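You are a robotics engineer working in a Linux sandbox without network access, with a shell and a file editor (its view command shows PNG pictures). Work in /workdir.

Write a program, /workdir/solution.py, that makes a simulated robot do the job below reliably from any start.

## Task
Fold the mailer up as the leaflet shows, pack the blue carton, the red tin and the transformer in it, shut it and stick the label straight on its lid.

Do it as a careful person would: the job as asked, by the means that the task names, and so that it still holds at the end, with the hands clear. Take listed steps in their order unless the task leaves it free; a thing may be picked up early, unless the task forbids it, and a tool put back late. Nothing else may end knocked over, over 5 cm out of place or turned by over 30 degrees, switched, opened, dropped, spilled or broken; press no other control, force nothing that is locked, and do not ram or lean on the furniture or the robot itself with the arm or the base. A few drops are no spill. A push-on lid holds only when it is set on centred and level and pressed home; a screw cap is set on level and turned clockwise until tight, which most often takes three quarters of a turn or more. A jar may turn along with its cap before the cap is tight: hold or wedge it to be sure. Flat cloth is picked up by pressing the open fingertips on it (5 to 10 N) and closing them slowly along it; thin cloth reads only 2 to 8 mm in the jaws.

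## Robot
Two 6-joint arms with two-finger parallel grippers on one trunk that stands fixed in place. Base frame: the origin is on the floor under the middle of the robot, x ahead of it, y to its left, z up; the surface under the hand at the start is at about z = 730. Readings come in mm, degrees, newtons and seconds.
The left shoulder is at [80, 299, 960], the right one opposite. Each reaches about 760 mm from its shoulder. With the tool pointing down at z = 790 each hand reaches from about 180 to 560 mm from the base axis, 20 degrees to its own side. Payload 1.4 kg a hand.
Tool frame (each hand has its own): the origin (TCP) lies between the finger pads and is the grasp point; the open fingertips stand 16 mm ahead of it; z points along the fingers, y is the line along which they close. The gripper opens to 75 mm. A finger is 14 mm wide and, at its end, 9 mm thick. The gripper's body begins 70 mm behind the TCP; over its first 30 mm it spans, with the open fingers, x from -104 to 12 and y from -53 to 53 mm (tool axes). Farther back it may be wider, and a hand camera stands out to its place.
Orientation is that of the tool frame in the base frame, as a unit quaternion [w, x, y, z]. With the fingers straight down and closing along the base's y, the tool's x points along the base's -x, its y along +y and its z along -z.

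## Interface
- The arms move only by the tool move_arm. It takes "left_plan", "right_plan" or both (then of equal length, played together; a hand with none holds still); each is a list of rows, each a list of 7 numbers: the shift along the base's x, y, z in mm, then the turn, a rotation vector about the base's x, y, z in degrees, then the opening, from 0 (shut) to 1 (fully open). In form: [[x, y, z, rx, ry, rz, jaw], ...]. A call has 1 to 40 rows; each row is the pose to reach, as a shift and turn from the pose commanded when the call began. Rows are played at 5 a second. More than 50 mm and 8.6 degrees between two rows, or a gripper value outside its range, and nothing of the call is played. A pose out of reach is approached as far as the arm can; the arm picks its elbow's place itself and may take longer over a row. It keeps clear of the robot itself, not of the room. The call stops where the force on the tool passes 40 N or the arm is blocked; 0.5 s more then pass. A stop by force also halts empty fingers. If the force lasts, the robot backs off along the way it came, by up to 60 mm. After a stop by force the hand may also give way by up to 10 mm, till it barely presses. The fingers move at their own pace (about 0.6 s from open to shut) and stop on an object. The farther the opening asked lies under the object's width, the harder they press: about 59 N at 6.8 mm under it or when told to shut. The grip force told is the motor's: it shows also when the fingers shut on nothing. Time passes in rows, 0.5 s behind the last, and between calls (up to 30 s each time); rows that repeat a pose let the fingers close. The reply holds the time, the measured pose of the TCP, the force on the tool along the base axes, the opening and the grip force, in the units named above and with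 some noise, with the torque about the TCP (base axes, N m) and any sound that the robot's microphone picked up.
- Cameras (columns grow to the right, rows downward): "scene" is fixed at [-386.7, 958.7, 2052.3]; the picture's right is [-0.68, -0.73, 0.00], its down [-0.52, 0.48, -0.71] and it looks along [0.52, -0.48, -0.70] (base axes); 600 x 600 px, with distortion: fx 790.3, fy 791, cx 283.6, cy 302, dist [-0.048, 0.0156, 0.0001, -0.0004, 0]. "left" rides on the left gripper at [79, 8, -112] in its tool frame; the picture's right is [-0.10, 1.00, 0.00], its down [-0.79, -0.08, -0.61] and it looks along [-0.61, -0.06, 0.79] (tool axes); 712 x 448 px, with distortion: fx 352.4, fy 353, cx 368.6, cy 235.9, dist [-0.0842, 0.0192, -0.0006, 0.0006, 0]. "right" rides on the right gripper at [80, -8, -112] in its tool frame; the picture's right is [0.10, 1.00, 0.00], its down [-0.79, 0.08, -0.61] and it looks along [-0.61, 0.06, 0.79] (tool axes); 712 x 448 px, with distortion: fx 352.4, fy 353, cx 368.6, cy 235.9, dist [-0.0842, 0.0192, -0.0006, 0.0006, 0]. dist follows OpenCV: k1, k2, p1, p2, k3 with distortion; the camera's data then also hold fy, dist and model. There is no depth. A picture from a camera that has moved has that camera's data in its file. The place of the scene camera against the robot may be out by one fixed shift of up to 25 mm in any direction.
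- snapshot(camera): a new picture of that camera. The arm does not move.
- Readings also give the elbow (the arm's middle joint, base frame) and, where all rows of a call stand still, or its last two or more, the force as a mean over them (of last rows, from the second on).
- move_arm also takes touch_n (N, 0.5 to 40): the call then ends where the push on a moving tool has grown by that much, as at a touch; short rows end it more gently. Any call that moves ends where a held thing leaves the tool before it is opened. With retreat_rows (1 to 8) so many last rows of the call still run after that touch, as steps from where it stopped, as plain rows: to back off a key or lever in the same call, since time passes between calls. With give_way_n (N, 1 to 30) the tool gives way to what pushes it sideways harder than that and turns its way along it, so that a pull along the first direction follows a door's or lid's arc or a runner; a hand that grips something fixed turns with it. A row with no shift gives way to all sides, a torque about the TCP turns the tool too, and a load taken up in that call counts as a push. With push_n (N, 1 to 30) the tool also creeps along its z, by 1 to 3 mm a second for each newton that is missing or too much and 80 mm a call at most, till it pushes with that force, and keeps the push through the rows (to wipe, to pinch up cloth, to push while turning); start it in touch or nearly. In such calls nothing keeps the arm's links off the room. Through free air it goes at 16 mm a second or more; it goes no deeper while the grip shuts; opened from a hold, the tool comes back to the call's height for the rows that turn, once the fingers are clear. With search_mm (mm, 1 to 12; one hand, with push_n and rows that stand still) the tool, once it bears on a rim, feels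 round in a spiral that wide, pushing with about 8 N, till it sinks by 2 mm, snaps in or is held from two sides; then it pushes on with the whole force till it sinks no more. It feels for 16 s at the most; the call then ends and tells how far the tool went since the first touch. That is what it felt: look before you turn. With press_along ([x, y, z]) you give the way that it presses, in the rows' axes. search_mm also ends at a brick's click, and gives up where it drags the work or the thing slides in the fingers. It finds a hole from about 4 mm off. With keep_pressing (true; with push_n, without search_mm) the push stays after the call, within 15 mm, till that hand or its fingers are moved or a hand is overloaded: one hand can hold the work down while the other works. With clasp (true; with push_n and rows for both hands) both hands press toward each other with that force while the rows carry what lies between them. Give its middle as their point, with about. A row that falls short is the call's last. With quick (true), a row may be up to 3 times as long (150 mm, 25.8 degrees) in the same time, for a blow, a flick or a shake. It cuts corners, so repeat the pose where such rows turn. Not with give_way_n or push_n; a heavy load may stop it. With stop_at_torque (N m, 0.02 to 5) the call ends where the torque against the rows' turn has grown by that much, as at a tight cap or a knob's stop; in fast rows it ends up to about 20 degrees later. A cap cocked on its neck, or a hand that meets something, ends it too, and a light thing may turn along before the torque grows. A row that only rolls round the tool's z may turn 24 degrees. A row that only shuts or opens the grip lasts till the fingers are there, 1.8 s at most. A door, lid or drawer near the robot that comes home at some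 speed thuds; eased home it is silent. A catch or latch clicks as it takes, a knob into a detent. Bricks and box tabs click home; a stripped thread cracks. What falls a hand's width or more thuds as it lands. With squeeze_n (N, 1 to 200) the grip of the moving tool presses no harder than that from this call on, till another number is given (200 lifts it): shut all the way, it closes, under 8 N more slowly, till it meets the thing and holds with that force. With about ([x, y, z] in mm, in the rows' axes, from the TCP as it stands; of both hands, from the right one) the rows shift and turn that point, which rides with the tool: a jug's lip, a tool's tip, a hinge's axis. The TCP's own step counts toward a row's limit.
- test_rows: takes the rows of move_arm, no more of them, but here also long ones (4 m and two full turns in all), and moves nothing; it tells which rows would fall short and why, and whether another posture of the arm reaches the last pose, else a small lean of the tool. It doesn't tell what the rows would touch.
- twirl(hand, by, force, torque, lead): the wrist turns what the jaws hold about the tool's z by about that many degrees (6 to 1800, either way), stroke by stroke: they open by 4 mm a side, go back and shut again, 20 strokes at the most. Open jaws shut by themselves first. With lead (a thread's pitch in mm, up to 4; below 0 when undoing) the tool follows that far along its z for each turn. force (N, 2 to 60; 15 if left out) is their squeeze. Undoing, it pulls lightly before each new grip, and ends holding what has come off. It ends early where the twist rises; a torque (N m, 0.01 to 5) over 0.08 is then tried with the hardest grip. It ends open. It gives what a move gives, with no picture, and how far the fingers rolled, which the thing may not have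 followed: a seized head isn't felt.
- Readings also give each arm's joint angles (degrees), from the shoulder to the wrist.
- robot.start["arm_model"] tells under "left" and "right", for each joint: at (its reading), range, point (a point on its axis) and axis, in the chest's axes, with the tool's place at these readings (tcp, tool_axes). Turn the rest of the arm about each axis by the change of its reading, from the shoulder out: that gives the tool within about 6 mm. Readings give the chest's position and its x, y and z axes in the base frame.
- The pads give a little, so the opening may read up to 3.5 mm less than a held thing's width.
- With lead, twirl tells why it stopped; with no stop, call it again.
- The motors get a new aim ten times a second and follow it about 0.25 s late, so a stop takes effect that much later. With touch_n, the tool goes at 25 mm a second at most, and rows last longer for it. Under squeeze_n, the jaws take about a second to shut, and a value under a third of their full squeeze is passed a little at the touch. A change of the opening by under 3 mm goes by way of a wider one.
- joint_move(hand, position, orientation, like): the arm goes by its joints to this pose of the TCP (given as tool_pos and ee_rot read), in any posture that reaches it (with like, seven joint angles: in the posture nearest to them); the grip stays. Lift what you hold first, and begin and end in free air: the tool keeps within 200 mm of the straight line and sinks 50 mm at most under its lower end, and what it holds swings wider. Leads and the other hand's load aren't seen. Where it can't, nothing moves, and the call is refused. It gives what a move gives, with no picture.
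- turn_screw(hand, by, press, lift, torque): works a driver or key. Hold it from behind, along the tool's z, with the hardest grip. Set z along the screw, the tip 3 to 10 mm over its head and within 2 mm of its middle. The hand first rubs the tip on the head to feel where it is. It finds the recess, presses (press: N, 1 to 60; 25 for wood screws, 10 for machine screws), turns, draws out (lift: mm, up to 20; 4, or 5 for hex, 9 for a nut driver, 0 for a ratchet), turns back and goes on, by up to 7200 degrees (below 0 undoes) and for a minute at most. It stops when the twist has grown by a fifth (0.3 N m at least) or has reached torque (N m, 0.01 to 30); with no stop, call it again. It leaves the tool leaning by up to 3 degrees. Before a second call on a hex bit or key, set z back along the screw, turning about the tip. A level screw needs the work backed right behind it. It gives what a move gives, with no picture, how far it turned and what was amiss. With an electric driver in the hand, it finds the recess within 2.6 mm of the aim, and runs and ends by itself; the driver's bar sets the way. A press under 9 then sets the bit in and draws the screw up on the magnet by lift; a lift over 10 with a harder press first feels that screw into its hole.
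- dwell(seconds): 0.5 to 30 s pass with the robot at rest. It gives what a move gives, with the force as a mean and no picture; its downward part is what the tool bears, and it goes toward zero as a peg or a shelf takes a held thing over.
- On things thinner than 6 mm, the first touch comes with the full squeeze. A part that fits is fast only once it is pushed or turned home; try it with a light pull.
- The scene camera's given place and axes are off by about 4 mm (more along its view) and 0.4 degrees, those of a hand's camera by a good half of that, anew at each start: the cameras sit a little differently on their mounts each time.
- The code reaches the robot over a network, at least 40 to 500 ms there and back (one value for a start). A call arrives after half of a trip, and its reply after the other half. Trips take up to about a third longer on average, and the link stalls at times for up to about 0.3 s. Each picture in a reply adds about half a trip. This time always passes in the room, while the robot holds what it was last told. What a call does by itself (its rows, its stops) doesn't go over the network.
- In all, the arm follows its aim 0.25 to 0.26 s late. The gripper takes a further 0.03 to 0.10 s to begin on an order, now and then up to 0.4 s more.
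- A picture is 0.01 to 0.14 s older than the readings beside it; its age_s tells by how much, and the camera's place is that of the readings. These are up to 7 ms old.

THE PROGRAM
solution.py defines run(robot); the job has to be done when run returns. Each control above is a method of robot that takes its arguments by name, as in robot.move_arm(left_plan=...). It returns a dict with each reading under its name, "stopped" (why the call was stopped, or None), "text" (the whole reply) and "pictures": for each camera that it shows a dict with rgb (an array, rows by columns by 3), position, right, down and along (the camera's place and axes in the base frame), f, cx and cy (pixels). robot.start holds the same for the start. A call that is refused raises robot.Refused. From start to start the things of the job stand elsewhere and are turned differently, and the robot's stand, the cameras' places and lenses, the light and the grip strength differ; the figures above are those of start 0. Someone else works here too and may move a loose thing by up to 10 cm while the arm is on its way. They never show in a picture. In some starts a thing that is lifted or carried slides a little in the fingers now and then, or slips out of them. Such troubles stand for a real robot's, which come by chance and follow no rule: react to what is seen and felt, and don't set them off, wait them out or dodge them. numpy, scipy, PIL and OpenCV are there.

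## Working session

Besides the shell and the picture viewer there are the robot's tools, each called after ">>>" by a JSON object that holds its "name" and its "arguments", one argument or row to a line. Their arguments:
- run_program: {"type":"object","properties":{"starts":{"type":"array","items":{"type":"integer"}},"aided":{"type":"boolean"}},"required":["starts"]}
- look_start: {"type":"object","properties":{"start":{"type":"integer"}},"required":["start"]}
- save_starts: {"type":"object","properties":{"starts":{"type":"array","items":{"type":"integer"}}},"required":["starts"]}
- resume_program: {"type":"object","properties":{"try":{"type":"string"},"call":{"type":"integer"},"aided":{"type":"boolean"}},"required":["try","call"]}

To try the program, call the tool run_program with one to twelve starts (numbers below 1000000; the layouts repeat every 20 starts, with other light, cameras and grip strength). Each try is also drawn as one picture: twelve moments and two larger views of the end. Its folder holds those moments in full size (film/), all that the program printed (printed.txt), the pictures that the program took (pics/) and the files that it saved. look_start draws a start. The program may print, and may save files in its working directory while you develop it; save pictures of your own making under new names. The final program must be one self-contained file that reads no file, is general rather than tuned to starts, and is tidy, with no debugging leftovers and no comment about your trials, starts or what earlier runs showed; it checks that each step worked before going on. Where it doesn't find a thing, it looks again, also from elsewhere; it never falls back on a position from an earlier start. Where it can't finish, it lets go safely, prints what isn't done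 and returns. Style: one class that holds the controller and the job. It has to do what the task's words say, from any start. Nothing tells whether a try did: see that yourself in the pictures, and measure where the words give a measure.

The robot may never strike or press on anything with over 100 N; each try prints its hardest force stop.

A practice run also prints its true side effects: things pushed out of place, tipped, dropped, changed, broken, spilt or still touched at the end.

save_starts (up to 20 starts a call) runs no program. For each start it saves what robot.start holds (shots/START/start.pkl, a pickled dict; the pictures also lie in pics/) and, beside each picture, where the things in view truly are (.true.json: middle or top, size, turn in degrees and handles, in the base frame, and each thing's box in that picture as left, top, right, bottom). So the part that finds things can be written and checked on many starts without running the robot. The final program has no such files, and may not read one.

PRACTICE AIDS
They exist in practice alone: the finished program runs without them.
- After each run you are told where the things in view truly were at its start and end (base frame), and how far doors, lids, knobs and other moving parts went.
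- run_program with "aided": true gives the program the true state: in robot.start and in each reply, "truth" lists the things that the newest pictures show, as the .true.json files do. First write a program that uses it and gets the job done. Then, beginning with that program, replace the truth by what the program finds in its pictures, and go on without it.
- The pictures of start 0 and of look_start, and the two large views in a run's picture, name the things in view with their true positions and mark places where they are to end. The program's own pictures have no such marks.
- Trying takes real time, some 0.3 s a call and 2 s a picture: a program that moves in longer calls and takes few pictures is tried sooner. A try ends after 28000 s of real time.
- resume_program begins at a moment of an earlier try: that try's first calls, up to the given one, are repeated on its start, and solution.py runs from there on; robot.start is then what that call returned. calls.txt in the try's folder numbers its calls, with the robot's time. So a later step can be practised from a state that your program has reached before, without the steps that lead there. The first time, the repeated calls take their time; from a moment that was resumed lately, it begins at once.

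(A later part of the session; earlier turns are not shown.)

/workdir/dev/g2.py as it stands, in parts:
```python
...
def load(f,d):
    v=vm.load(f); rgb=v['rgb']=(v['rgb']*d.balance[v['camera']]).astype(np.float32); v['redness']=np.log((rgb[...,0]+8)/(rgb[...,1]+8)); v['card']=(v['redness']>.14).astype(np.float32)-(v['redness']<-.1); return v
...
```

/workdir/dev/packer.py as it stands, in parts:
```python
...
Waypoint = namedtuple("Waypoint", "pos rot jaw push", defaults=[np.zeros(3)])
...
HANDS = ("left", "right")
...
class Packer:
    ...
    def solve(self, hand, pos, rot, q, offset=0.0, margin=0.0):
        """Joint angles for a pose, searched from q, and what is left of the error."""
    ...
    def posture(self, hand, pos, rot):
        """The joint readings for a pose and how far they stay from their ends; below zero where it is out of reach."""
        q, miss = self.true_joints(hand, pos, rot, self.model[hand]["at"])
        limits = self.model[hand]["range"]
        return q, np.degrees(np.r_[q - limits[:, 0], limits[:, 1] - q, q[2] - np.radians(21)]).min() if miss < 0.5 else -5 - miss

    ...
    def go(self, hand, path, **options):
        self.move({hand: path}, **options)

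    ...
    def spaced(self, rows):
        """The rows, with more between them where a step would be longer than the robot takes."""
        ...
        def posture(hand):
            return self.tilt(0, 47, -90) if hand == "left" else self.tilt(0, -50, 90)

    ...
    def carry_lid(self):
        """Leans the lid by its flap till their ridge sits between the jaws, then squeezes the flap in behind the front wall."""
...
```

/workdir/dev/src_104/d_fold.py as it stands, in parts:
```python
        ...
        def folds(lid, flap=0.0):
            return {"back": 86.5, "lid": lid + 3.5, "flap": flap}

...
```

```bash
cd /workdir; for d in runs/106_start*; do echo "== $d"; grep "carry_lid" $d/log.txt | head -9 | cut -c1-230; done
```

```text
== runs/106_start20
#362 carry_lid:9 th-3 B85 f63 | lid d6 c18.7 flap r33 c13.1 | box [0. 0. 0.] t0 over [-3.  0.  2.] F [-5. -4. -0.] w48.1
#364 carry_lid:10 th-3 B85 f63 | lid d1 c15.0 flap r33 c5.6 | box [0. 0. 0.] t0 over [-2. -0. -1.] F [4. 2. 1.] w48.1
#366 carry_lid:10 th-3 B85 f63 | lid d3 c17.6 flap r32 c9.3 | box [0. 0. 0.] t0 over [-1. -0.  2.] F [-4. -2. -0.] w48.1
#368 carry_lid:10 th-3 B85 f63 | lid d0 c16.6 flap r32 c6.8 | box [0. 0. 0.] t0 over [-1.  0.  2.] F [-3. -2. -0.] w48.1
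#370 carry_lid:11 th15 B90 f89 | lid d34 c2.4 flap r29 c-1.0 | box [0. 0. 0.] t0 over [-4. -2. -5.] F [4. 4. 2.] w48.1
#372 carry_lid:14 th30 B90 f88 | lid d35 c-4.4 flap r34 c-0.9 | box [0. 0. 0.] t0 over [-3. -2. -5.] F [3. 3. 2.] w48.2
#374 carry_lid:14 th47 B90 f86 | lid d32 c-4.7 flap r34 c0.8 | box [0. 0. 0.] t0 over [-3. -2. -6.] F [2. 2. 1.] w48.3
#376 carry_lid:15 th65 B91 f88 | lid d28 c-0.7 flap r24 c-0.9 | box [0. 0. 0.] t0 over [-11.  -4. -12.] F [-1.  0.  3.] w38.5
#378 carry_lid:18 th74 B91 f82 | lid d26 c-0.6 flap r24 c-0.7 | box [0. 0. 0.] t0 over [-11.  -4. -13.] F [-2. -1.  5.] w38.5
== runs/106_start21
#383 carry_lid:9 th-1 B88 f62 | lid d4 c22.3 flap r29 c13.9 | box [0. 0. 0.] t0 over [-1. -1.  1.] F [-4. -2.  0.] w48.0
#385 carry_lid:10 th-1 B88 f62 | lid d4 c17.0 flap r30 c4.5 | box [0. 0. 0.] t0 over [-2. -0. -3.] F [4. 1. 0.] w48.0
#387 carry_lid:10 th-1 B88 f62 | lid d1 c19.0 flap r30 c8.4 | box [0. 0. 0.] t0 over [-1.  0. -1.] F [ 0.  0. -1.] w48.0
#389 carry_lid:10 th-1 B88 f62 | lid d1 c19.1 flap r29 c8.4 | box [0. 0. 0.] t0 over [-1.  1. -0.] F [-0.  0.  0.] w48.0
#391 carry_lid:10 th-1 B88 f62 | lid d2 c19.0 flap r29 c7.3 | box [0. 0. 0.] t0 over [-1.  0. -1.] F [-1.  0. -1.] w48.0
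#393 carry_lid:11 th19 B91 f85 | lid d36 c3.2 flap r26 c-3.0 | box [0. 0. 0.] t0 over [-5. -2. -5.] F [2. 1. 2.] w48.1
#395 carry_lid:14 th34 B91 f85 | lid d36 c-0.3 flap r28 c-1.9 | box [0. 0. 0.] t0 over [-5. -1. -6.] F [3. 1. 2.] w48.3
#397 carry_lid:14 th49 B91 f81 | lid d34 c-1.1 flap r29 c-1.7 | box [0. 0. 0.] t0 over [-5. -2. -7.] F [2. 3. 1.] w48.3
#399 carry_lid:15 th64 B91 f85 | lid d28 c-0.6 flap r24 c-3.0 | box [0. 0. 0.] t0 over [-12.  -4. -11.] F [-1. -0.  4.] w38.3
== runs/106_start23
#374 carry_lid:9 th-2 B86 f62 | lid d6 c22.7 flap r29 c14.9 | box [0. 0. 0.] t0 over [-1.  0.  2.] F [2. 1. 1.] w47.9
#376 carry_lid:10 th-2 B86 f62 | lid d2 c17.2 flap r30 c5.5 | box [0. 0. 0.] t0 over [-1. -0. -1.] F [5. 1. 1.] w47.9
#378 carry_lid:10 th-2 B86 f62 | lid d1 c18.8 flap r30 c8.6 | box [0. 0. 0.] t0 over [-0.  0.  0.] F [2. 0. 0.] w47.9
#380 carry_lid:10 th-2 B86 f62 | lid d0 c18.5 flap r30 c8.1 | box [0. 0. 0.] t0 over [-0.  0.  1.] F [ 2.  1. -0.] w47.9
#382 carry_lid:10 th-2 B86 f62 | lid d2 c17.6 flap r30 c5.8 | box [0. 0. 0.] t0 over [-1.  0. -1.] F [ 0.  0. -0.] w47.9
#384 carry_lid:11 th14 B89 f87 | lid d33 c-0.2 flap r33 c-2.9 | box [0. 0. 0.] t0 over [-3. -1. -3.] F [4. 0. 3.] w48.0
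#386 carry_lid:14 th26 B89 f85 | lid d33 c-6.9 flap r39 c-3.4 | box [0. 0. 0.] t0 over [-2.  0. -2.] F [3. 1. 4.] w48.2
#388 carry_lid:14 th45 B89 f81 | lid d31 c-7.1 flap r38 c-2.5 | box [0. 0. 0.] t0 over [-5. -0. -5.] F [3. 2. 1.] w48.2
#390 carry_lid:15 th61 B89 f86 | lid d26 c-5.9 flap r31 c-1.3 | box [0. 0. 0.] t0 over [-13.  -2. -11.] F [-1. -0.  2.] w39.0
== runs/106_start24
== runs/106_start25
#401 carry_lid:9 th-3 B87 f71 | lid d5 c24.5 flap r24 c18.3 | box [0. 0. 0.] t0 over [-2.  0.  0.] F [-4. -3.  0.] w48.0
#403 carry_lid:10 th-3 B87 f71 | lid d2 c19.7 flap r27 c10.3 | box [0. 0. 0.] t0 over [-1.  0. -2.] F [ 1.  0. -1.] w48.0
#405 carry_lid:10 th-3 B87 f71 | lid d1 c21.7 flap r26 c13.5 | box [0. 0. 0.] t0 over [-0.  1. -1.] F [-0.  0. -2.] w48.0
#407 carry_lid:10 th-3 B87 f71 | lid d1 c21.3 flap r26 c13.5 | box [0. 0. 0.] t0 over [-0.  1. -1.] F [ 0.  0. -0.] w48.0
#409 carry_lid:10 th-3 B87 f71 | lid d0 c20.2 flap r27 c12.6 | box [0. 0. 0.] t0 over [-1.  0. -1.] F [ 3.  1. -1.] w48.0
#411 carry_lid:11 th10 B88 f92 | lid d33 c0.3 flap r35 c-1.4 | box [0. 0. 0.] t0 over [-1. -2. -3.] F [4. 1. 2.] w48.3
#413 carry_lid:14 th28 B91 f90 | lid d34 c-0.7 flap r32 c-0.7 | box [0. 0. 0.] t0 over [-1. -1. -2.] F [3. 3. 2.] w48.1
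#415 carry_lid:14 th47 B91 f86 | lid d33 c-0.7 flap r30 c-0.1 | box [0. 0. 0.] t0 over [-4. -1. -4.] F [2. 3. 0.] w48.1
#417 carry_lid:15 th62 B91 f96 | lid d31 c0.5 flap r25 c-1.6 | box [0. 0. 0.] t0 over [-8. -4. -9.] F [-1. -2.  4.] w39.0
== runs/106_start27
== runs/106_start28
#392 carry_lid:9 th-2 B86 f60 | lid d6 c23.2 flap r29 c14.0 | box [0. 0. 0.] t0 over [-0.  0.  2.] F [ 1. -0.  1.] w47.7
#394 carry_lid:10 th-2 B86 f60 | lid d1 c18.0 flap r30 c5.3 | box [0. 0. 0.] t0 over [-1. -0. -1.] F [ 4.  0. -0.] w47.7
#396 carry_lid:10 th-2 B86 f60 | lid d2 c18.1 flap r30 c5.2 | box [0. 0. 0.] t0 over [-1. -0. -2.] F [-1. -1. -1.] w47.7
#398 carry_lid:10 th-2 B86 f60 | lid d0 c18.8 flap r30 c6.5 | box [0. 0. 0.] t0 over [-0. -0. -1.] F [-0. -0. -1.] w47.7
#400 carry_lid:11 th15 B90 f85 | lid d34 c2.5 flap r29 c-3.6 | box [0. 0. 0.] t0 over [-3. -1. -4.] F [ 3. -0.  3.] w48.0
#402 carry_lid:14 th30 B91 f85 | lid d35 c-1.2 flap r31 c-2.9 | box [0. 0. 0.] t0 over [-3. -1. -4.] F [3. 1. 2.] w48.2
#404 carry_lid:14 th47 B91 f83 | lid d34 c-2.5 flap r32 c-2.2 | box [0. 0. 0.] t0 over [-4. -1. -5.] F [2. 2. 1.] w48.3
#406 carry_lid:15 th62 B91 f86 | lid d30 c-1.8 flap r26 c-3.8 | box [0. 0. 0.] t0 over [-11.  -3. -11.] F [-2.  0.  3.] w38.9
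#408 carry_lid:18 th72 B91 f85 | lid d28 c-2.7 flap r27 c-3.0 | box [0. 0. 0.] t0 over [-11.  -3. -12.] F [-2. -0.  4.] w38.5
== runs/106_start29
#397 carry_lid:9 th-3 B85 f64 | lid d6 c23.6 flap r28 c15.6 | box [0. 0. 0.] t0 over [0. 0. 1.] F [-3. -2.  0.] w48.1
#399 carry_lid:10 th-3 B85 f64 | lid d1 c19.4 flap r29 c8.3 | box [0. 0. 0.] t0 over [ 1.  0. -1.] F [ 3.  1. -0.] w48.1
#401 carry_lid:10 th-3 B85 f64 | lid d0 c18.2 flap r30 c7.9 | box [0. 0. 0.] t0 over [ 1.  0. -1.] F [ 3.  0. -1.] w48.1
#403 carry_lid:10 th-3 B85 f64 | lid d1 c18.0 flap r31 c9.1 | box [0. 0. 0.] t0 over [ 0. -0. -0.] F [3. 1. 0.] w48.1
#405 carry_lid:10 th-3 B85 f64 | lid d1 c18.0 flap r31 c8.7 | box [0. 0. 0.] t0 over [ 0. -0.  0.] F [ 2.  0. -0.] w48.1
#407 carry_lid:11 th13 B88 f87 | lid d32 c-0.1 flap r33 c-2.9 | box [0. 0. 0.] t0 over [-3. -1. -3.] F [3. 1. 2.] w47.7
#409 carry_lid:14 th27 B91 f86 | lid d33 c-1.8 flap r34 c-2.9 | box [0. 0. 0.] t0 over [-1. -0. -1.] F [3. 0. 2.] w48.0
#411 carry_lid:14 th45 B91 f82 | lid d32 c-2.4 flap r33 c-2.0 | box [0. 0. 0.] t0 over [-3. -1. -2.] F [3. 2. 1.] w48.2
#414 carry_lid:15 th62 B91 f90 | lid d30 c-2.3 flap r27 c-3.1 | box [0. 1. 0.] t0 over [-10.  -2. -10.] F [-0. -0.  4.] w38.2
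== runs/106_start33
#396 carry_lid:9 th-2 B87 f64 | lid d5 c22.0 flap r29 c15.7 | box [0. 0. 0.] t0 over [-1.  0.  2.] F [2. 1. 1.] w47.9
#398 carry_lid:10 th-2 B87 f64 | lid d3 c17.3 flap r29 c6.4 | box [0. 0. 0.] t0 over [-1. -0. -2.] F [ 4.  2. -1.] w47.9
#400 carry_lid:10 th-2 B87 f64 | lid d0 c18.8 flap r29 c9.2 | box [0. 0. 0.] t0 over [-1.  0. -1.] F [-1. -0. -1.] w47.9
#402 carry_lid:10 th-2 B87 f64 | lid d1 c18.3 flap r29 c8.6 | box [0. 0. 0.] t0 over [-1.  0. -1.] F [2. 1. 0.] w47.9
#404 carry_lid:11 th15 B90 f90 | lid d35 c-0.0 flap r31 c-2.0 | box [0. 0. 0.] t0 over [-4. -1. -4.] F [4. 1. 2.] w48.2
#406 carry_lid:14 th29 B90 f88 | lid d34 c-3.9 flap r35 c-1.1 | box [0. 0. 0.] t0 over [-3. -0. -3.] F [2. 0. 3.] w48.6
#408 carry_lid:14 th47 B90 f84 | lid d32 c-4.0 flap r33 c0.2 | box [0. 0. 0.] t0 over [-5. -0. -6.] F [2. 2. 2.] w48.5
#410 carry_lid:15 th64 B91 f90 | lid d29 c-0.4 flap r24 c-0.9 | box [0. 0. 0.] t0 over [-12.  -3. -11.] F [-1. -0.  3.] w39.1
#412 carry_lid:18 th74 B91 f84 | lid d25 c-0.5 flap r24 c0.0 | box [2. 1. 0.] t0 over [-11.  -2. -12.] F [-1. -0.  2.] w38.1
== runs/106_start35
#408 carry_lid:9 th-3 B87 f78 | lid d6 c22.1 flap r24 c21.6 | box [0. 0. 0.] t0 over [-2.  0.  2.] F [-4. -1. -0.] w47.7
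#410 carry_lid:10 th-3 B87 f78 | lid d2 c17.9 flap r27 c13.6 | box [0. 0. 0.] t0 over [-1.  0. -1.] F [ 4.  1. -0.] w47.7
#412 carry_lid:10 th-3 B87 f78 | lid d1 c18.9 flap r26 c15.8 | box [0. 0. 0.] t0 over [-1.  0. -1.] F [-0. -0. -2.] w47.7
#414 carry_lid:10 th-3 B87 f78 | lid d0 c18.4 flap r26 c14.8 | box [0. 0. 0.] t0 over [-1.  0. -1.] F [ 1.  1. -0.] w47.7
#416 carry_lid:11 th11 B89 f92 | lid d34 c0.3 flap r34 c-3.0 | box [0. 0. 0.] t0 over [ 0. -1. -4.] F [ 4. -0.  1.] w48.0
#418 carry_lid:14 th27 B91 f90 | lid d35 c-1.3 flap r34 c-2.5 | box [0. 0. 0.] t0 over [ 0. -0. -2.] F [2. 2. 2.] w48.0
#420 carry_lid:14 th46 B91 f86 | lid d33 c-1.9 flap r32 c-0.8 | box [0. 0. 0.] t0 over [-3. -1. -4.] F [3. 2. 1.] w48.5
#422 carry_lid:15 th60 B91 f102 | lid d33 c-0.5 flap r28 c0.8 | box [-1.  0.  0.] t0 over [-8. -3. -9.] F [-1. -2.  5.] w41.3
#424 carry_lid:18 th68 B91 f105 | lid d32 c-2.7 flap r30 c0.8 | box [-1.  0.  0.] t0 over [-6. -3. -8.] F [-1.  0.  3.] w38.5
== runs/106_start37
#385 carry_lid:9 th-1 B88 f62 | lid d4 c20.9 flap r30 c13.4 | box [0. 0. 0.] t0 over [-2. -0.  1.] F [-4. -3.  0.] w48.1
#387 carry_lid:10 th-1 B88 f62 | lid d3 c16.6 flap r30 c5.3 | box [0. 0. 0.] t0 over [-1.  0. -1.] F [ 3.  2. -1.] w48.1
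#389 carry_lid:10 th-1 B88 f62 | lid d2 c17.7 flap r30 c6.4 | box [0. 0. 0.] t0 over [-1.  0. -2.] F [ 0.  0. -1.] w48.1
#391 carry_lid:11 th16 B91 f87 | lid d35 c1.3 flap r30 c-2.6 | box [0. 0. 0.] t0 over [-3. -1. -3.] F [3. 2. 3.] w48.3
#393 carry_lid:14 th32 B91 f85 | lid d34 c-0.5 flap r31 c-1.9 | box [0. 0. 0.] t0 over [-3. -0. -4.] F [3. 1. 2.] w48.4
#395 carry_lid:14 th48 B91 f82 | lid d33 c-0.7 flap r30 c-1.1 | box [0. 0. 0.] t0 over [-4. -0. -5.] F [3. 4. 1.] w48.1
#397 carry_lid:15 th65 B91 f82 | lid d28 c1.0 flap r22 c-3.1 | box [0. 0. 0.] t0 over [-12.  -3. -10.] F [-1.  0.  4.] w38.3
#399 carry_lid:18 th74 B91 f81 | lid d27 c0.5 flap r23 c-2.5 | box [0. 0. 0.] t0 over [-11.  -3. -12.] F [-2.  2.  1.] w38.3
#401 carry_lid:18 th82 B91 f78 | lid d24 c-0.5 flap r25 c-1.9 | box [1. 1. 0.] t0 over [-10.  -1. -12.] F [-1. -0.  1.] w38.3
== runs/106_start39
#377 carry_lid:9 th-2 B87 f62 | lid d5 c22.2 flap r29 c14.3 | box [0. 0. 0.] t0 over [-0.  1.  1.] F [3. 3. 0.] w47.8
#379 carry_lid:10 th-2 B87 f62 | lid d3 c16.7 flap r30 c5.1 | box [0. 0. 0.] t0 over [-1.  0. -2.] F [4. 2. 0.] w47.8
#381 carry_lid:10 th-2 B87 f62 | lid d1 c17.7 flap r30 c7.1 | box [0. 0. 0.] t0 over [-1.  1. -1.] F [ 1.  0. -0.] w47.8
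#383 carry_lid:10 th-2 B87 f62 | lid d1 c17.2 flap r31 c6.9 | box [0. 0. 0.] t0 over [-1.  1. -1.] F [4. 2. 0.] w47.8
#385 carry_lid:11 th16 B91 f90 | lid d36 c2.1 flap r29 c-1.9 | box [0. 0. 0.] t0 over [-4. -0. -5.] F [3. 2. 3.] w48.1
FAILED Failed('stopped in row 4 (right hand): the force on the tool passed its limit at 52 N (the readings are from after the stop); the commanded pose is now the measured one') play:370 < move:307 < move:1788 < go:279 < carry_lid
```

```bash
cd /workdir; sed -n '/def at_lid/,$p' dev/src_104/d_fold.py | head -75; for s in 20 21 23 28; do echo "== $s"; sed -n '/== step 9/,$p' runs/104_start$s/log.txt | grep -v "look l\|look r" | grep "th-\?[0-9]" | sed -n '4,12p' | cut -c1-200; done
```

```text
== 20
== 21
== 23
== 28
```

```bash
cd /workdir; sed -n '/== step 9/,$p' runs/106_start39/log.txt | grep -v "look l\|look r" | tail -12 | cut -c1-260; echo; grep -v "look l\|look r" runs/106_start27/log.txt | tail -22 | cut -c1-240
```

```text
== step 9 shutting the lid call 376 clock 785 real 1544
#377 carry_lid:9 th-2 B87 f62 | lid d5 c22.2 flap r29 c14.3 | box [0. 0. 0.] t0 over [-0.  1.  1.] F [3. 3. 0.] w47.8
#379 carry_lid:10 th-2 B87 f62 | lid d3 c16.7 flap r30 c5.1 | box [0. 0. 0.] t0 over [-1.  0. -2.] F [4. 2. 0.] w47.8
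#381 carry_lid:10 th-2 B87 f62 | lid d1 c17.7 flap r30 c7.1 | box [0. 0. 0.] t0 over [-1.  1. -1.] F [ 1.  0. -0.] w47.8
#383 carry_lid:10 th-2 B87 f62 | lid d1 c17.2 flap r31 c6.9 | box [0. 0. 0.] t0 over [-1.  1. -1.] F [4. 2. 0.] w47.8
#385 carry_lid:11 th16 B91 f90 | lid d36 c2.1 flap r29 c-1.9 | box [0. 0. 0.] t0 over [-4. -0. -5.] F [3. 2. 3.] w48.1
   ! #387 stopped in row 16 (right hand): the force on the tool passed its limit at 44 N (the readings are from after the stop)
   ! #388 stopped in row 4 (right hand): the force on the tool passed its limit at 52 N (the readings are from after the stop)
FAILED Failed('stopped in row 4 (right hand): the force on the tool passed its limit at 52 N (the readings are from after the stop); the commanded pose is now the measured one') play:370 < move:307 < move:1788 < go:279 < carry_lid:1349 < shut_lid:1380
real 1590 s

#228 fold_ear:17 eFL=164 l e(5,-1,0) F(1,1,2) w0.0
#229 fold_ear:21 eFL=93.9 l e(1,-1,2) F(-0,1,-1) w0.0
#230 secure_ear:5 l e(-1,-1,-0) F(3,0,-0) w75.2
  support 0.74 against {'left front ear': 5}
#234 raise_side:5 l e(2,-1,1) F(1,0,-1) w0.0
#235 feel_board:2 l e(2,-1,-0) F(-1,0,-0) w0.0
#236 feel_board:4 l e(1,-1,-1) F(-2,0,4) w0.0
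#237 feel_board:4 l e(1,-1,-2) F(-2,1,12) w0.0
#238 crease_side:12 oL=7.1 tL=6.9 iL=6.3 l e(1,1,0) F(-0,4,-0) w0.0
#239 crease_side:16 tL=1 iL=1 l e(1,-1,-2) F(-2,-0,11) w0.0
#240 crease_side:17 tL=46.6 iL=15.2 l e(0,-1,1) F(-1,2,0) w0.0
#241 crease_side:18 tL=21.8 iL=3.1 l e(1,-1,-1) F(0,-0,1) w0.0
#242 raise_side:8 oL=0.8 l e(2,-0,-1) F(2,1,-2) w0.0
#243 raise_side:9 oL=86 tL=43.5 iL=11 l e(1,-2,0) F(-2,1,3) w18.2
  support 0.96 against {'left outer': 10, 'left top': 20, 'left inner': 5}
#250 fold_left_side:5 F=87.9 eFL=105 eBL=98.1 oL=90.8 tL=96.8 iL=1.6 l e(2,17,-19) F(-8,8,35) w52.6
#251 leave_floor:2 wL=-1.2 eFL=104 iL=5.2 r e(-1,0,0) F(2,2,-0) w0.0
   ! #252 stopped in row 2 (left hand): the force on the tool passed its limit at 52 N (the readings are from after the stop)
   ! #253 stopped in row 3 (left hand): the force on the tool passed its limit at 48 N (the readings are from after the stop)
#253 latch_side:2 F=89.3 eFL=94.1 eBL=92.4 iL=18.7 l e(0,0,0) F(-2,0,2) w52.6
FAILED Failed('stopped in row 3 (left hand): the force on the tool passed its limit at 48 N (the readings are from after the stop); the commanded pose is now the measured one') play:370 < move:307 < move:1730 < move:1787 < go:279 < latch_si
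real 1079 s
```

```bash
cd /workdir; ls runs/106_start39 | head; tail -8 runs/106_start39/calls.txt | cut -c1-1500; sed -n '/def at_lid/,$p' dev/src_104/d_fold.py | head -5; grep -n "def " dev/src_104/d_fold.py | tail -8; sed -n '/== step 9/,$p' runs/104_start20/log.txt | grep -v "look l\|look r" | head -20 | cut -c1-200
```

```text
calls.txt
film
film.png
log.txt
pics
printed.txt
solution.py
step1.pkl
step2.pkl
step3.pkl
384 793.4 s snapshot
385 796.1 s move_arm
386 796.4 s snapshot
387 801.1 s move_arm
388 802.7 s move_arm
389 802.9 s snapshot
390 803.3 s snapshot
391 803.6 s snapshot
402:        def press(flap, tool, force, jaw=60.0):
406:        def height():
428:    def crease_flap(self):
436:    def shut_lid(self):
438:        def posture(pitch):
441:        def folds(lid, flap=0.0):
444:        def ridge(lid, flap, gap, on_flap=0.0, on_lid=0.0):
449:        def pressed(lid, pitch, gap, force):
== step 9 shutting the lid call 375 clock 790 real 1268
#376 shut_lid:18 r e(2,0,2) F(4,3,-0) w69.8
#377 shut_lid:19 lid=12.7 flap=116 r e(-7,3,2) F(3,2,2) w69.7
#378 shut_lid:21 M(380,177,742) y-2 t0 B=86.2 lid=5.1 flap=129 blue(408,216,755 y-90 t0) red (405,140,754 y175 t0) tran(355,145,755 y-90 t0) r e(-10,5,6) F(5,2,0) w45.5
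   ! #379 stopped in row 5 (right hand): the held thing left the tool
#380 shut_lid:22 M(378,177,742) y-4 t0 B=91.3 lid=32.2 flap=128 wR=89 blue(407,216,755 y-92 t0) red (402,140,754 y173 t0) tran(352,146,755 y-91 t0) r e(-6,-1,-10) F(-2,-4,9) w45.2
#381 shut_lid:23 M(379,178,742) y-3 t0 lid=43.7 r e(-5,-2,-13) F(-4,-4,7) w45.8
#382 shut_lid:24 M(377,182,742) y-3 t0 lid=30.5 flap=102 wR=87.9 blue(406,222,755 y-91 t0) red (401,143,754 y173 t0) tran(352,149,755 y-91 t0) r e(-21,-4,-17) F(2,-4,7) w65.9
#383 shut_lid:28 M(374,182,742) y-4 t0 flap=115 tran(350,150,755 y-91 t0) r e(-28,-4,-19) F(3,-1,13) w65.6
#384 shut_lid:29 M(373,183,742) y-4 t0 lid=31.6 flap=117 blue(403,223,755 y-92 t0) tran(348,150,755 y-92 t0)
   ! #385 stopped in row 6 (right hand): the held thing left the tool
#386 shut_lid:30 M(348,178,742) y-6 t0 lid=14.7 flap=72.6 wR=86.2 blue(381,216,755 y-96 t0) red (373,137,754 y171 t0) tran(324,146,755 y-94 t0) r e(-1,0,3) F(3,3,-2) w66.1
#387 locate:3 l e(1,0,1) F(1,2,0) w74.5 r e(-1,-3,-1) F(-1,-1,-0) w74.9
  located [356.8 180.1  -5.9] err [ 0.6 -1.4 -0.1] n 316 front 84
  support 0.10 against {'lid': 83}
#396 shut_lid:33 M(356,209,742) y-10 t0 lid=17.8 flap=94.5 blue(392,245,755 y-100 t0) red (378,164,754 y167 t0) tran(330,176,755 y-97 t0) r e(-5,-6,-11) F(0,-3,5) w66.4
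#397 shut_lid:28 M(342,217,742) y-15 t0 lid=31.2 flap=97.4 wR=87.9 blue(381,253,755 y-105 t0) red (363,170,754 y163 t0) tran(317,186,755 y-101 t0) r e(-24,-8,-19) F(-4,-12,22) w67.6
#398 shut_lid:29 M(342,218,742) y-15 t0
   ! #399 stopped in row 8 (right hand): the held thing left the tool
#400 shut_lid:30 M(344,215,742) y-11 t0 lid=13.3 flap=67.8 wR=86.7 blue(381,253,755 y-102 t0) red (367,169,754 y166 t0) tran(321,183,755 y-98 t0) r e(0,1,5) F(0,1,-1) w66.4
```

```bash
cd /workdir; sed -n '436,490p' dev/src_104/d_fold.py; cat dev/dry.py | head -70
```

```text
    def shut_lid(self):
        """Bends the flap on, grips lid and flap across their crease, takes the flap in behind the front wall and presses the lid down."""
        def posture(pitch):
            return self.turn(z=-5 - self.box[2]) @ self.tilt(-pitch, -66, 90)

        def folds(lid, flap=0.0):
            return {"back": 86.5, "lid": lid + 3.5, "flap": flap}

        def ridge(lid, flap, gap, on_flap=0.0, on_lid=0.0):
            shape = folds(lid, flap)
            return self.at(self.on("flap", shape, (271, -25, 0)), posture(max(-30, lid - 90 + flap / 2)), gap, (7, gap / 2, TIP),
                           on_flap * self.normal("flap", shape) + on_lid * self.normal("lid", shape))

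        def pressed(lid, pitch, gap, force):
            return self.at(self.on("lid", folds(lid), (193, -25, 0)), posture(pitch), gap, (7, -gap / 2, TIP),
                           force * self.normal("lid", folds(lid)))

        rest = self.folds["back"] + self.folds["lid"] - 90
        self.reach("right", [self.moved(ridge(rest, 38, 70), [0, -80, 30]), ridge(rest, 38, 70), ridge(rest, 52, 70)], hold=1)
        self.go("right", [ridge(lid, flap, 70, force) for lid, flap, force in (
            (rest + 2, 66, 0.5), (rest + 7, 78, 1.8), (10, 90, 3), (14, 101, 4), (17, 109, 4.7))], step=10, hold=1)
        self.go("right", [ridge(18, 110, 56, 4.5), ridge(19, 111, 45, 3.5, 0.5), ridge(20, 112, 45, 2.5, 1)], hold=2)
        self.go("right", [ridge(lid, 112, 45, 2.5, min(2.5, lid / 18)) for lid in (28, 36, 44, 52, 58)], step=10, hold=1)
        self.go("right", [ridge(lid, 112, 45, 2.5, 2.5) for lid in (63, 68)], step=10, hold=1)
        self.go("right", [pressed(72, 27, 45, 3), pressed(75, 14, 52, 3), pressed(77, 4, 66, 3)], hold=1)
        self.folds.update(front=85, back=88, lid=93, flap=86)
        above = [pressed(70, 0, 66, 0), self.moved(pressed(70, 0, 66, 0), [0, 0, 50])]
        for force in (10, 14, 18):
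            self.go("right", [pressed(82, 0, 66, 5), pressed(87, 0, 66, 7), pressed(93, 0, 66, force)], step=8, hold=1)
            self.wait(6)
            self.go("right", [pressed(88, 0, 66, 0)] + above)
            if self.support(self.locate(("front",)), {}, {"lid": 83}) > 0.55:
                return
            self.reach("right", above[::-1])
        raise self.Failed("the lid did not stay shut")
"""dry run: a perfect robot with real calibration errors, checks reach and clearances of all rows"""
import sys,pickle,json,glob,os; sys.path.insert(0,'/workdir/dev')
from packer import *
import packer
np.set_printoptions(precision=1,suppress=True,linewidth=170)
class Fake:
    Refused=KeyError
    def __init__(s,n): s.start=pickle.load(open(f'/workdir/shots/{n}/start.pkl','rb'))
CAL={int(f.split('start')[1].split('/')[0]):f for f in sorted(glob.glob('/workdir/runs/*/step1.pkl')) if np.any(pickle.load(open(f,'rb'))['offs'])}
class Dry(Packer):
    def __init__(s,n,cal=None):
        super().__init__(Fake(n)); s.T={}; s.offs=np.zeros(3)
        for f in glob.glob(f'/workdir/shots/{n}/pics/*.true.json'):
            for t in json.load(open(f))['things']: s.T[t['name']]=t
        if cal is not None: D=pickle.load(open(CAL[cal],'rb')); s.error=D['error']; s.offs=D['offs']
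        m=s.T['mailer']; s.box=np.array([*m['centre'][:2],m['yaw']+90.])+s.offs; s.home=s.box.copy(); s.state=dict(s.state); s.rows=[]; s.t=0; s.w=45; s.packed={}; s.notes=[]; s.edge=np.ceil((m['centre'][1]+374)/50)*50
        s.q={h:Packer.joints(s,h) for h in HANDS}
    def joints(s,h): return s.q[h]
    def calibrate(s): s.both(lambda h:[s.parked(h)]); s.rows=[]
    def check(s,*a): pass
    def wait(s,t): s.t+=t
    def look(s,c): return None
    def support(s,*a): return 1
    def fit_mailer(s,v,b,l): return s.box,s.folds,999
    def follow(s,h): pass
    def overshoot(s,h): return np.zeros(3)
    def resync(s): pass
    def bend_flap(s): super().bend_flap(); s.folds['flap']=68; return True
    def look(s,c): return {}
    def has_card(s,h): return True
    def hold_down(s,h,*a,**k): s.state[h+'_wrist_force']=[0,0,22]; super().hold_down(h,*a,**k)
    def feel_board(s,h,f,o): s.go(h,[f(0)]); return 0
    def width(s,h): return s.w
    def braced(s,h,q,push): return q
    def true_joints(s,h,pos,rot,q):
        q,m=super().true_joints(h,pos,rot,q); s.miss=max(getattr(s,'miss',0),m); return q,m
    def move(s,*a,**k): s.miss=0; super().move(*a,**k)
    def tp(s,name):
        if name in s.packed: return s.packed[name]
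        t=s.T[name]; return np.r_[np.array(t['centre'])+[*s.offs[:2],0],t['yaw'],0,t['tilt']]
    def spot(s,v,c,z,near,reach): return np.r_[s.tp({'b':'blue carton','r':'red tin','y':'transformer','w':'label'}[c[0]])[:2],z]
    def fit_good(s,name,*a,**k): return s.goods[name] if getattr(s,'stowing',0) else s.tp(name)
    def grasps(s,name): s.G=super().grasps(name); return s.G
    def best(s,ch,f,enough=4.):
        ch=list(ch); r,c=Packer.best(ch,f,enough); who=sys._getframe(1).f_code.co_name; i=[x is c for x in ch].index(True)
        if who=='pick': s.w=c[2]; s.note='h%d p%d%s r%.0f #%d'%((np.degrees(np.arctan2(c[0][1,0],c[0][0,0]))+s.goods[sys._getframe(1).f_locals['name']][3]+180)%360-180,c[1],' roll'*(c[4]>1),r,i)
        elif r<enough or who=='travel' and i>4: s.notes.append('%s<%s#%d r%.0f'%(who,sys._getframe(2).f_code.co_name,i,r))
        return r,c
    def stow(s,name,*a): s.notes.append(name[:3]+' '+s.note); s.stowing=1; r=super().stow(name,*a); s.stowing=0; s.packed[name]=s.goods[name]; return r
    def see_bench(s,v): s.bench=s.edge-s.home[1]+s.offs[1]
    def see_lid(s): return s.locate()
    def label_on_lid(s,v): return True
    def fit_thing(s,v,parts,pose,*a,**k): return (np.r_[s.tp('label')[:3],s.T['label']['yaw']+90,0,0] if pose[5]==0 else pose),1
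    def play(s,rows,**o):
        f=sys._getframe(2)
        while f.f_code.co_name in('go','both','reach','move','settle','<lambda>'): f=f.f_back
        tag='%s:%d'%(f.f_code.co_name,f.f_lineno-f.f_code.co_firstlineno)
        rows=s.spaced(rows); s.t+=.2*len(rows)+.7
        for r in rows:
            for h,w in r.items(): s.command[h]=w[:2]; s.jaw[h]=w.jaw; s.q[h]=s.solve(h,w.pos,w.rot,s.q[h])[0]
            s.rows.append((tag,list(r),{h:(*s.command[h],s.jaw[h]) for h in HANDS},s.box.copy(),dict(s.folds),s.miss,{h:s.q[h] for h in HANDS},{h:s.true_pose(h,s.q[h]) for h in HANDS}))
import plan
def spheres(d,h,which):
    M=d.home[:2]; o=np.array([*M,741.]); k=2 if which=='nom' else 7
    pos=np.array([r[k][h][0] for r in d.rows])-o; R=np.array([r[k][h][1] for r in d.rows]); jw=np.array([r[2][h][2] for r in d.rows])
    A,L,_,_=plan.arm(h,M,pos,R,0); B=plan.arm(h,M,pos,R,1)[0]
    return A+(B-A)*jw[:,None,None]/75,L
LIM=dict(joint=2.5,shelf=10,feeder=3,bench=3,leaflet=5,arm=8,miss=-3,board=3)
def audit(d,lim=LIM,self_by='nom'):
    M=d.home[:2]; S={}; out={}; rows=d.rows
```

```bash
cd /workdir; ls runs/106_start39/*.pkl | tr '\n' ' '; cat dev/mk.sh; cat > dev/q39.py <<'E'
import sys,pickle; sys.path.insert(0,'/workdir/dev')
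from packer import *
np.set_printoptions(precision=1,suppress=True,linewidth=170)
class Fake:
    Refused=KeyError
    def __init__(s,n): s.start=pickle.load(open(f'/workdir/shots/{n}/start.pkl','rb'))
class Q(Packer):
    def __init__(s,n,path):
        super().__init__(Fake(n)); D=pickle.load(open(path,'rb')); s.__dict__.update(D)
        s.goal={h:g and Waypoint(*g) for h,g in s.goal.items()}
        s.q={h:s.posture(h,*s.goal[h][:2])[0] for h in HANDS}
    def joints(s,h): return s.q[h]
    def settle(s,h,g,**k): s.go(h,[g])
    def play(s,rows,**o):
        n=len(rows); rows=s.spaced(rows); print('call',n,len(rows))
        for r in rows:
            for h,w in r.items():
                s.command[h]=w[:2]; s.jaw[h]=w.jaw; s.q[h]=s.solve(h,w.pos,w.rot,s.q[h])[0]; print('  ',np.degrees(s.q[h]),w.pos)
q=Q(19,sys.argv[1]); print(q.box,q.folds['lid'],q.folds['back'],np.degrees(q.model['right']['range']).T); q.carry_lid()
E
dev/mk.sh; python3 dev/q39.py runs/106_start39/step9.pkl | tail -62
```

```text
runs/106_start39/step1.pkl runs/106_start39/step2.pkl runs/106_start39/step3.pkl runs/106_start39/step4.pkl runs/106_start39/step5.pkl runs/106_start39/step6.pkl runs/106_start39/step7.pkl runs/106_start39/step8.pkl runs/106_start39/step9.pkl #!/bin/bash
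# mk.sh [experiment files]: builds solution.py from src/ (+ dev wrapper when files are given)
cd /workdir; cat src/[a-e]_*.py > dev/packer.py
if [ $# -gt 0 ]; then cat dev/packer.py dev/wrap.py "$@" > solution.py; else cp dev/packer.py solution.py; fi; python3 -m py_compile solution.py
   [31.7 94.1 28.5  6.8 34.5 -5.6] [522.9 143.9 716.7]
call 39 39
   [31.7 93.  28.8  7.6 34.5 -5.6] [524.2 144.9 725.6]
   [31.7 91.9 28.8  8.7 34.5 -5.6] [525.2 145.7 734.5]
   [31.7 90.9 28.8  9.8 34.4 -5.7] [526.1 146.4 743.5]
   [31.7 89.9 28.8 10.9 34.4 -5.7] [526.9 147.1 752.6]
   [31.7 88.8 28.8 12.  34.4 -5.7] [527.5 147.7 761.7]
   [31.8 87.8 28.8 13.1 34.3 -5.8] [528.1 148.3 771. ]
   [31.8 86.7 28.8 14.1 34.3 -5.8] [528.5 148.7 780.2]
   [31.8 85.7 28.8 15.2 34.3 -5.8] [528.8 149.1 789.5]
   [31.8 84.7 28.8 16.3 34.3 -5.8] [529.  149.5 798.9]
   [31.8 83.6 28.8 17.3 34.3 -5.8] [529.1 149.7 808.3]
   [31.8 82.6 28.8 18.4 34.3 -5.8] [529.  149.9 817.7]
   [31.9 81.5 28.8 19.4 34.3 -5.7] [528.9 150.  827.1]
   [31.9 80.5 28.8 20.4 34.3 -5.7] [528.6 150.  836.6]
   [31.9 79.4 28.8 21.4 34.3 -5.7] [528.1 150.  846. ]
   [31.9 78.4 28.8 22.4 34.3 -5.6] [527.6 149.9 855.4]
   [31.9 77.3 28.8 23.4 34.3 -5.6] [526.9 149.7 864.9]
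   [31.9 76.3 28.8 24.3 34.3 -5.5] [526.1 149.4 874.3]
   [32.  75.2 28.8 25.3 34.4 -5.4] [525.2 149.1 883.6]
   [32.  74.2 28.8 26.2 34.4 -5.3] [524.2 148.7 893. ]
   [32.5 80.4 15.4 34.1 35.1 -6.9] [524.3 154.  893.6]
   [33.2 69.7 37.  22.8 36.1 -7.6] [514.4 153.4 892.8]
   [33.8 64.6 47.1 17.  37.1 -8. ] [504.3 152.7 892.1]
   [34.5 60.7 54.8 12.5 38.2 -8.4] [494.2 152.  891.4]
   [35.2 57.4 61.3  8.6 39.3 -8.9] [484.1 151.3 890.6]
   [35.9 54.5 67.   5.2 40.4 -9.3] [474.1 150.6 889.9]
   [36.7 51.9 72.1  2.  41.5 -9.8] [464.  150.  889.1]
   [ 37.5  49.5  76.8  -1.   42.7 -10.2] [453.9 149.3 888.4]
   [ 38.3  47.2  81.2  -3.8  43.9 -10.7] [443.9 148.6 887.6]
   [ 39.2  45.1  85.3  -6.5  45.2 -11.1] [433.9 148.  886.8]
   [ 40.1  43.1  89.1  -9.   46.4 -11.6] [423.8 147.3 886. ]
   [ 41.   41.3  92.8 -11.4  47.8 -12. ] [413.8 146.7 885.2]
   [ 42.   39.5  96.3 -13.8  49.1 -12.5] [403.7 146.  884.4]
   [ 43.   37.8  99.6 -16.   50.5 -12.9] [393.7 145.3 883.6]
   [ 44.1  36.2 102.8 -18.2  52.  -13.4] [383.7 144.7 882.8]
   [ 45.2  34.7 105.8 -20.3  53.4 -13.8] [373.6 144.  881.9]
   [ 46.3  33.2 108.7 -22.4  55.  -14.3] [363.6 143.4 881.1]
   [ 47.5  31.9 111.5 -24.4  56.6 -14.8] [353.6 142.7 880.2]
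   [ 48.8  30.6 114.2 -26.3  58.2 -15.2] [343.6 142.1 879.3]
   [ 48.8  30.6 114.2 -26.3  58.2 -15.2] [343.6 142.1 879.3]
call 5 5
   [ 50.6  30.  117.4 -30.7  62.9 -20.1] [342.2 141.6 874.5]
   [ 52.4  30.  120.3 -35.   66.8 -24.5] [339.  141.4 869.1]
   [ 54.1  30.5 122.9 -39.6  70.6 -29. ] [336.3 141.3 863.8]
   [ 54.1  30.5 122.9 -39.6  70.6 -29. ] [336.3 141.3 863.8]
   [ 54.1  30.5 122.9 -39.6  70.6 -29. ] [336.3 141.3 863.8]
call 3 3
   [ 55.8  31.6 125.4 -44.6  74.2 -32.5] [332.7 140.6 856.8]
   [ 57.4  33.3 127.4 -49.7  77.3 -36. ] [328.4 140.3 848.9]
   [ 57.4  33.3 127.4 -49.7  77.3 -36. ] [328.4 140.3 848.9]
call 3 3
   [ 58.9  35.6 129.  -54.9  80.3 -39.6] [324.9 140.1 840.6]
   [ 60.1  37.8 130.  -59.2  82.6 -42.6] [322.6 140.  833.8]
   [ 60.1  37.8 130.  -59.2  82.6 -42.6] [322.6 140.  833.8]
call 6 6
   [ 59.3  37.1 128.  -55.   79.1 -36.9] [318.8 146.6 833.4]
   [ 58.   35.9 126.6 -50.8  75.6 -31.5] [317.4 147.1 834.1]
   [ 56.5  35.2 125.1 -47.   71.9 -26.3] [316.1 147.6 834.8]
   [ 55.5  34.8 123.8 -44.2  68.8 -21.8] [313.7 148.1 835.7]
   [ 54.4  34.8 122.5 -41.8  65.7 -17.3] [311.3 148.8 836.7]
   [ 54.4  34.8 122.5 -41.8  65.7 -17.3] [311.3 148.8 836.7]
```

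```bash
cd /workdir; python3 dev/q39.py runs/106_start39/step9.pkl > /tmp/q.txt; head -7 /tmp/q.txt | cut -c1-200; grep -n call /tmp/q.txt; awk '/^call/{c++} c==3||c==4' /tmp/q.txt | head -32
```

```text
[367.9 177.3   2.8] -357.6945220916006 85.74694958949722 [[-148.  -88.    2.  -88.    2. -118.]
 [ 173.  118.  175.   88.  178.  118.]]
call 11 11
   [ 35.7  19.5  91.8  49.9  68.  -51.8] [375.8 -36.2 938.5]
   [ 34.   22.6  87.5  49.7  62.  -49.3] [387.  -21.1 943.8]
   [ 32.5  25.6  83.7  48.7  56.  -46.1] [398.   -6.  949.2]
   [ 31.2  28.5  80.5  46.7  50.2 -42.2] [408.8   9.3 954.7]
3:call 11 11
15:call 1 1
17:call 9 9
27:call 39 39
67:call 39 39
107:call 5 5
113:call 3 3
117:call 3 3
121:call 6 6
call 9 9
   [37.1 45.9 73.   4.  37.4 -0.3] [440.5 152.5 945.4]
   [37.3 45.4 74.9  2.6 37.6 -0.1] [436.5 152.2 940.9]
   [37.7 44.6 77.8  0.9 38.1  0.3] [428.7 151.  933.5]
   [38.2 43.8 80.7 -0.7 38.5  0.7] [420.8 149.7 926.1]
   [38.6 43.2 82.9 -2.3 38.8  1. ] [414.5 149.  920.8]
   [39.  42.6 85.1 -3.8 39.2  1.4] [408.3 148.2 915.4]
   [39.3 42.2 86.8 -5.1 39.4  1.7] [403.4 147.7 911.7]
   [39.6 41.8 88.5 -6.4 39.7  2. ] [398.4 147.2 907.9]
   [39.6 41.8 88.5 -6.4 39.7  2. ] [398.4 147.2 907.9]
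call 39 39
   [39.7 42.4 89.8 -8.4 39.8  2.1] [396.3 147.1 898.6]
   [ 39.9  43.1  91.  -10.4  39.9   2.2] [394.3 147.  889.3]
   [ 40.   43.8  92.1 -12.4  40.    2.4] [392.2 146.9 880. ]
   [ 40.2  44.7  93.1 -14.4  40.2   2.5] [390.1 146.8 870.7]
   [ 40.3  45.6  94.1 -16.3  40.3   2.7] [388.  146.7 861.3]
   [ 40.5  46.5  94.9 -18.2  40.4   2.8] [385.9 146.6 852. ]
   [ 40.7  47.5  95.7 -20.1  40.5   3. ] [383.8 146.5 842.7]
   [ 40.8  48.5  96.4 -21.9  40.6   3.1] [381.7 146.4 833.4]
   [ 41.   49.7  97.  -23.7  40.8   3.2] [379.6 146.3 824.1]
   [ 41.1  50.8  97.5 -25.5  40.9   3.4] [377.6 146.2 814.8]
   [ 41.3  52.   97.9 -27.3  41.    3.5] [375.5 146.2 805.5]
   [ 41.4  53.3  98.3 -29.   41.1   3.7] [373.4 146.1 796.2]
   [ 41.6  54.6  98.6 -30.7  41.3   3.8] [371.3 146.  786.9]
   [ 41.8  55.9  98.8 -32.4  41.4   4. ] [369.3 145.9 777.6]
   [ 41.9  57.3  98.9 -34.   41.5   4.1] [367.2 145.8 768.3]
   [ 42.1  58.8  98.9 -35.5  41.7   4.3] [365.1 145.8 758.9]
   [ 42.2  60.2  98.9 -37.1  41.8   4.4] [363.1 145.7 749.6]
   [ 42.4  61.7  98.7 -38.6  41.9   4.5] [361.  145.6 740.3]
   [ 42.6  63.3  98.5 -40.   42.    4.7] [358.9 145.5 731. ]
   [ 41.8  64.3  96.  -37.9  41.4   4. ] [368.6 146.  730. ]
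   [ 41.1  65.3  93.3 -35.8  40.9   3.4] [378.2 146.6 729. ]
```

```bash
cd /workdir; grep -n "def fit_mailer" -A42 src/c_vision.py; grep -n "def locate" -A28 src/c_vision.py; grep -n "def likeness" -A30 src/c_vision.py
```

```text
153:    def fit_mailer(self, views, box, loose):
154-        """The mailer's place and its loose folds that fit the views best, and the number of edge points that agree."""
155-        start = np.r_[box, [self.folds[name] for name in loose]]
156-        spread = np.r_[30, 30, 15, np.full(len(loose), 4.0)]
157-        x, agree = start, 0
158-
159-        def folds_at(x):
160-            return {**self.folds, **dict(zip(loose, x[3:]))}
161-
162-        for reach in (30, 20, 12, 7, 4):
163-            edges = [self.edges(view, x[:3], folds_at(x), reach) for view in views]
164-            fit = least_squares(lambda x: np.concatenate(
165-                [self.misfit(v, e, x[:3], folds_at(x)) for v, e in zip(views, edges)] + [(x - start) / spread]),
166-                x, loss="cauchy", f_scale=max(1.0, reach / 5), max_nfev=12)
167-            x, agree = fit.x, np.sum(np.abs(fit.fun[:-len(x)]) < 1.8)
168-        return x[:3], folds_at(x), agree
169-
170-    def likeness(self, view, box, folds):
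171-        """How well the view shows card just inside the model's silhouette and mat just outside."""
172-        mask, kernel = self.silhouette(view, box, folds), np.ones((17, 17), np.uint8)
173-        return np.sum(view["card"] * (2.0 * mask - cv2.erode(mask, kernel) - cv2.dilate(mask, kernel)))
174-
175-    def lookout(self, hand):
176-        return self.at([-20, SIDE[hand] * 230, 170], self.tilt(0, SIDE[hand] * 22, SIDE[hand] * -90), WIDE)
177-
178-    def locate(self, loose=()):
179-        """Looks at the mailer from beside it and updates its place and the folds named; returns the views."""
180-        for enough in (220, 220, 120):
181-            self.both(lambda h: self.via(h, self.lookout(h).rot, WIDE) + [self.lookout(h)], hold=1)
182-            self.resync()
183-            views = [self.look(h) for h in HANDS]
184-            box, folds, agree = self.fit_mailer(views, self.box, loose)
185-            if agree >= enough:
186-                self.box, self.folds = box, folds
187-                return views
188-            around = [self.box + [x, y, 0] for x in range(-108, 109, 12) for y in range(-108, 109, 12)]
189-            self.box = max(around, key=lambda box: sum(self.likeness(v, box, self.folds) for v in views))
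190-        raise self.Failed("the mailer is not seen in the shape that it should have")
191-
192-    def support(self, views, folds, rather_than):
193-        """From -1 to 1, how far the views speak for some fold angles and against others."""
194-        votes = pixels = 0
195-        for view in views:
178:    def locate(self, loose=()):
179-        """Looks at the mailer from beside it and updates its place and the folds named; returns the views."""
180-        for enough in (220, 220, 120):
181-            self.both(lambda h: self.via(h, self.lookout(h).rot, WIDE) + [self.lookout(h)], hold=1)
182-            self.resync()
183-            views = [self.look(h) for h in HANDS]
184-            box, folds, agree = self.fit_mailer(views, self.box, loose)
185-            if agree >= enough:
186-                self.box, self.folds = box, folds
187-                return views
188-            around = [self.box + [x, y, 0] for x in range(-108, 109, 12) for y in range(-108, 109, 12)]
189-            self.box = max(around, key=lambda box: sum(self.likeness(v, box, self.folds) for v in views))
190-        raise self.Failed("the mailer is not seen in the shape that it should have")
191-
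192-    def support(self, views, folds, rather_than):
193-        """From -1 to 1, how far the views speak for some fold angles and against others."""
194-        votes = pixels = 0
195-        for view in views:
196-            one, other = (self.silhouette(view, self.box, {**self.folds, **f}).astype(int) for f in (folds, rather_than))
197-            votes += np.sum(view["card"] * (one - other))
198-            pixels += np.sum(np.abs(view["card"] * (one - other)))
199-        return votes / (pixels + 100)
200-
201-    # ---- seeing the goods and the label
202-
203-    @staticmethod
204-    def colour(view, name):
205-        """From -1 to 1, how much each pixel looks like a colour."""
206-        if name not in view:
170:    def likeness(self, view, box, folds):
171-        """How well the view shows card just inside the model's silhouette and mat just outside."""
172-        mask, kernel = self.silhouette(view, box, folds), np.ones((17, 17), np.uint8)
173-        return np.sum(view["card"] * (2.0 * mask - cv2.erode(mask, kernel) - cv2.dilate(mask, kernel)))
174-
175-    def lookout(self, hand):
176-        return self.at([-20, SIDE[hand] * 230, 170], self.tilt(0, SIDE[hand] * 22, SIDE[hand] * -90), WIDE)
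177-
178-    def locate(self, loose=()):
179-        """Looks at the mailer from beside it and updates its place and the folds named; returns the views."""
180-        for enough in (220, 220, 120):
181-            self.both(lambda h: self.via(h, self.lookout(h).rot, WIDE) + [self.lookout(h)], hold=1)
182-            self.resync()
183-            views = [self.look(h) for h in HANDS]
184-            box, folds, agree = self.fit_mailer(views, self.box, loose)
185-            if agree >= enough:
186-                self.box, self.folds = box, folds
187-                return views
188-            around = [self.box + [x, y, 0] for x in range(-108, 109, 12) for y in range(-108, 109, 12)]
189-            self.box = max(around, key=lambda box: sum(self.likeness(v, box, self.folds) for v in views))
190-        raise self.Failed("the mailer is not seen in the shape that it should have")
191-
192-    def support(self, views, folds, rather_than):
193-        """From -1 to 1, how far the views speak for some fold angles and against others."""
194-        votes = pixels = 0
195-        for view in views:
196-            one, other = (self.silhouette(view, self.box, {**self.folds, **f}).astype(int) for f in (folds, rather_than))
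197-            votes += np.sum(view["card"] * (one - other))
198-            pixels += np.sum(np.abs(view["card"] * (one - other)))
199-        return votes / (pixels + 100)
200-
```

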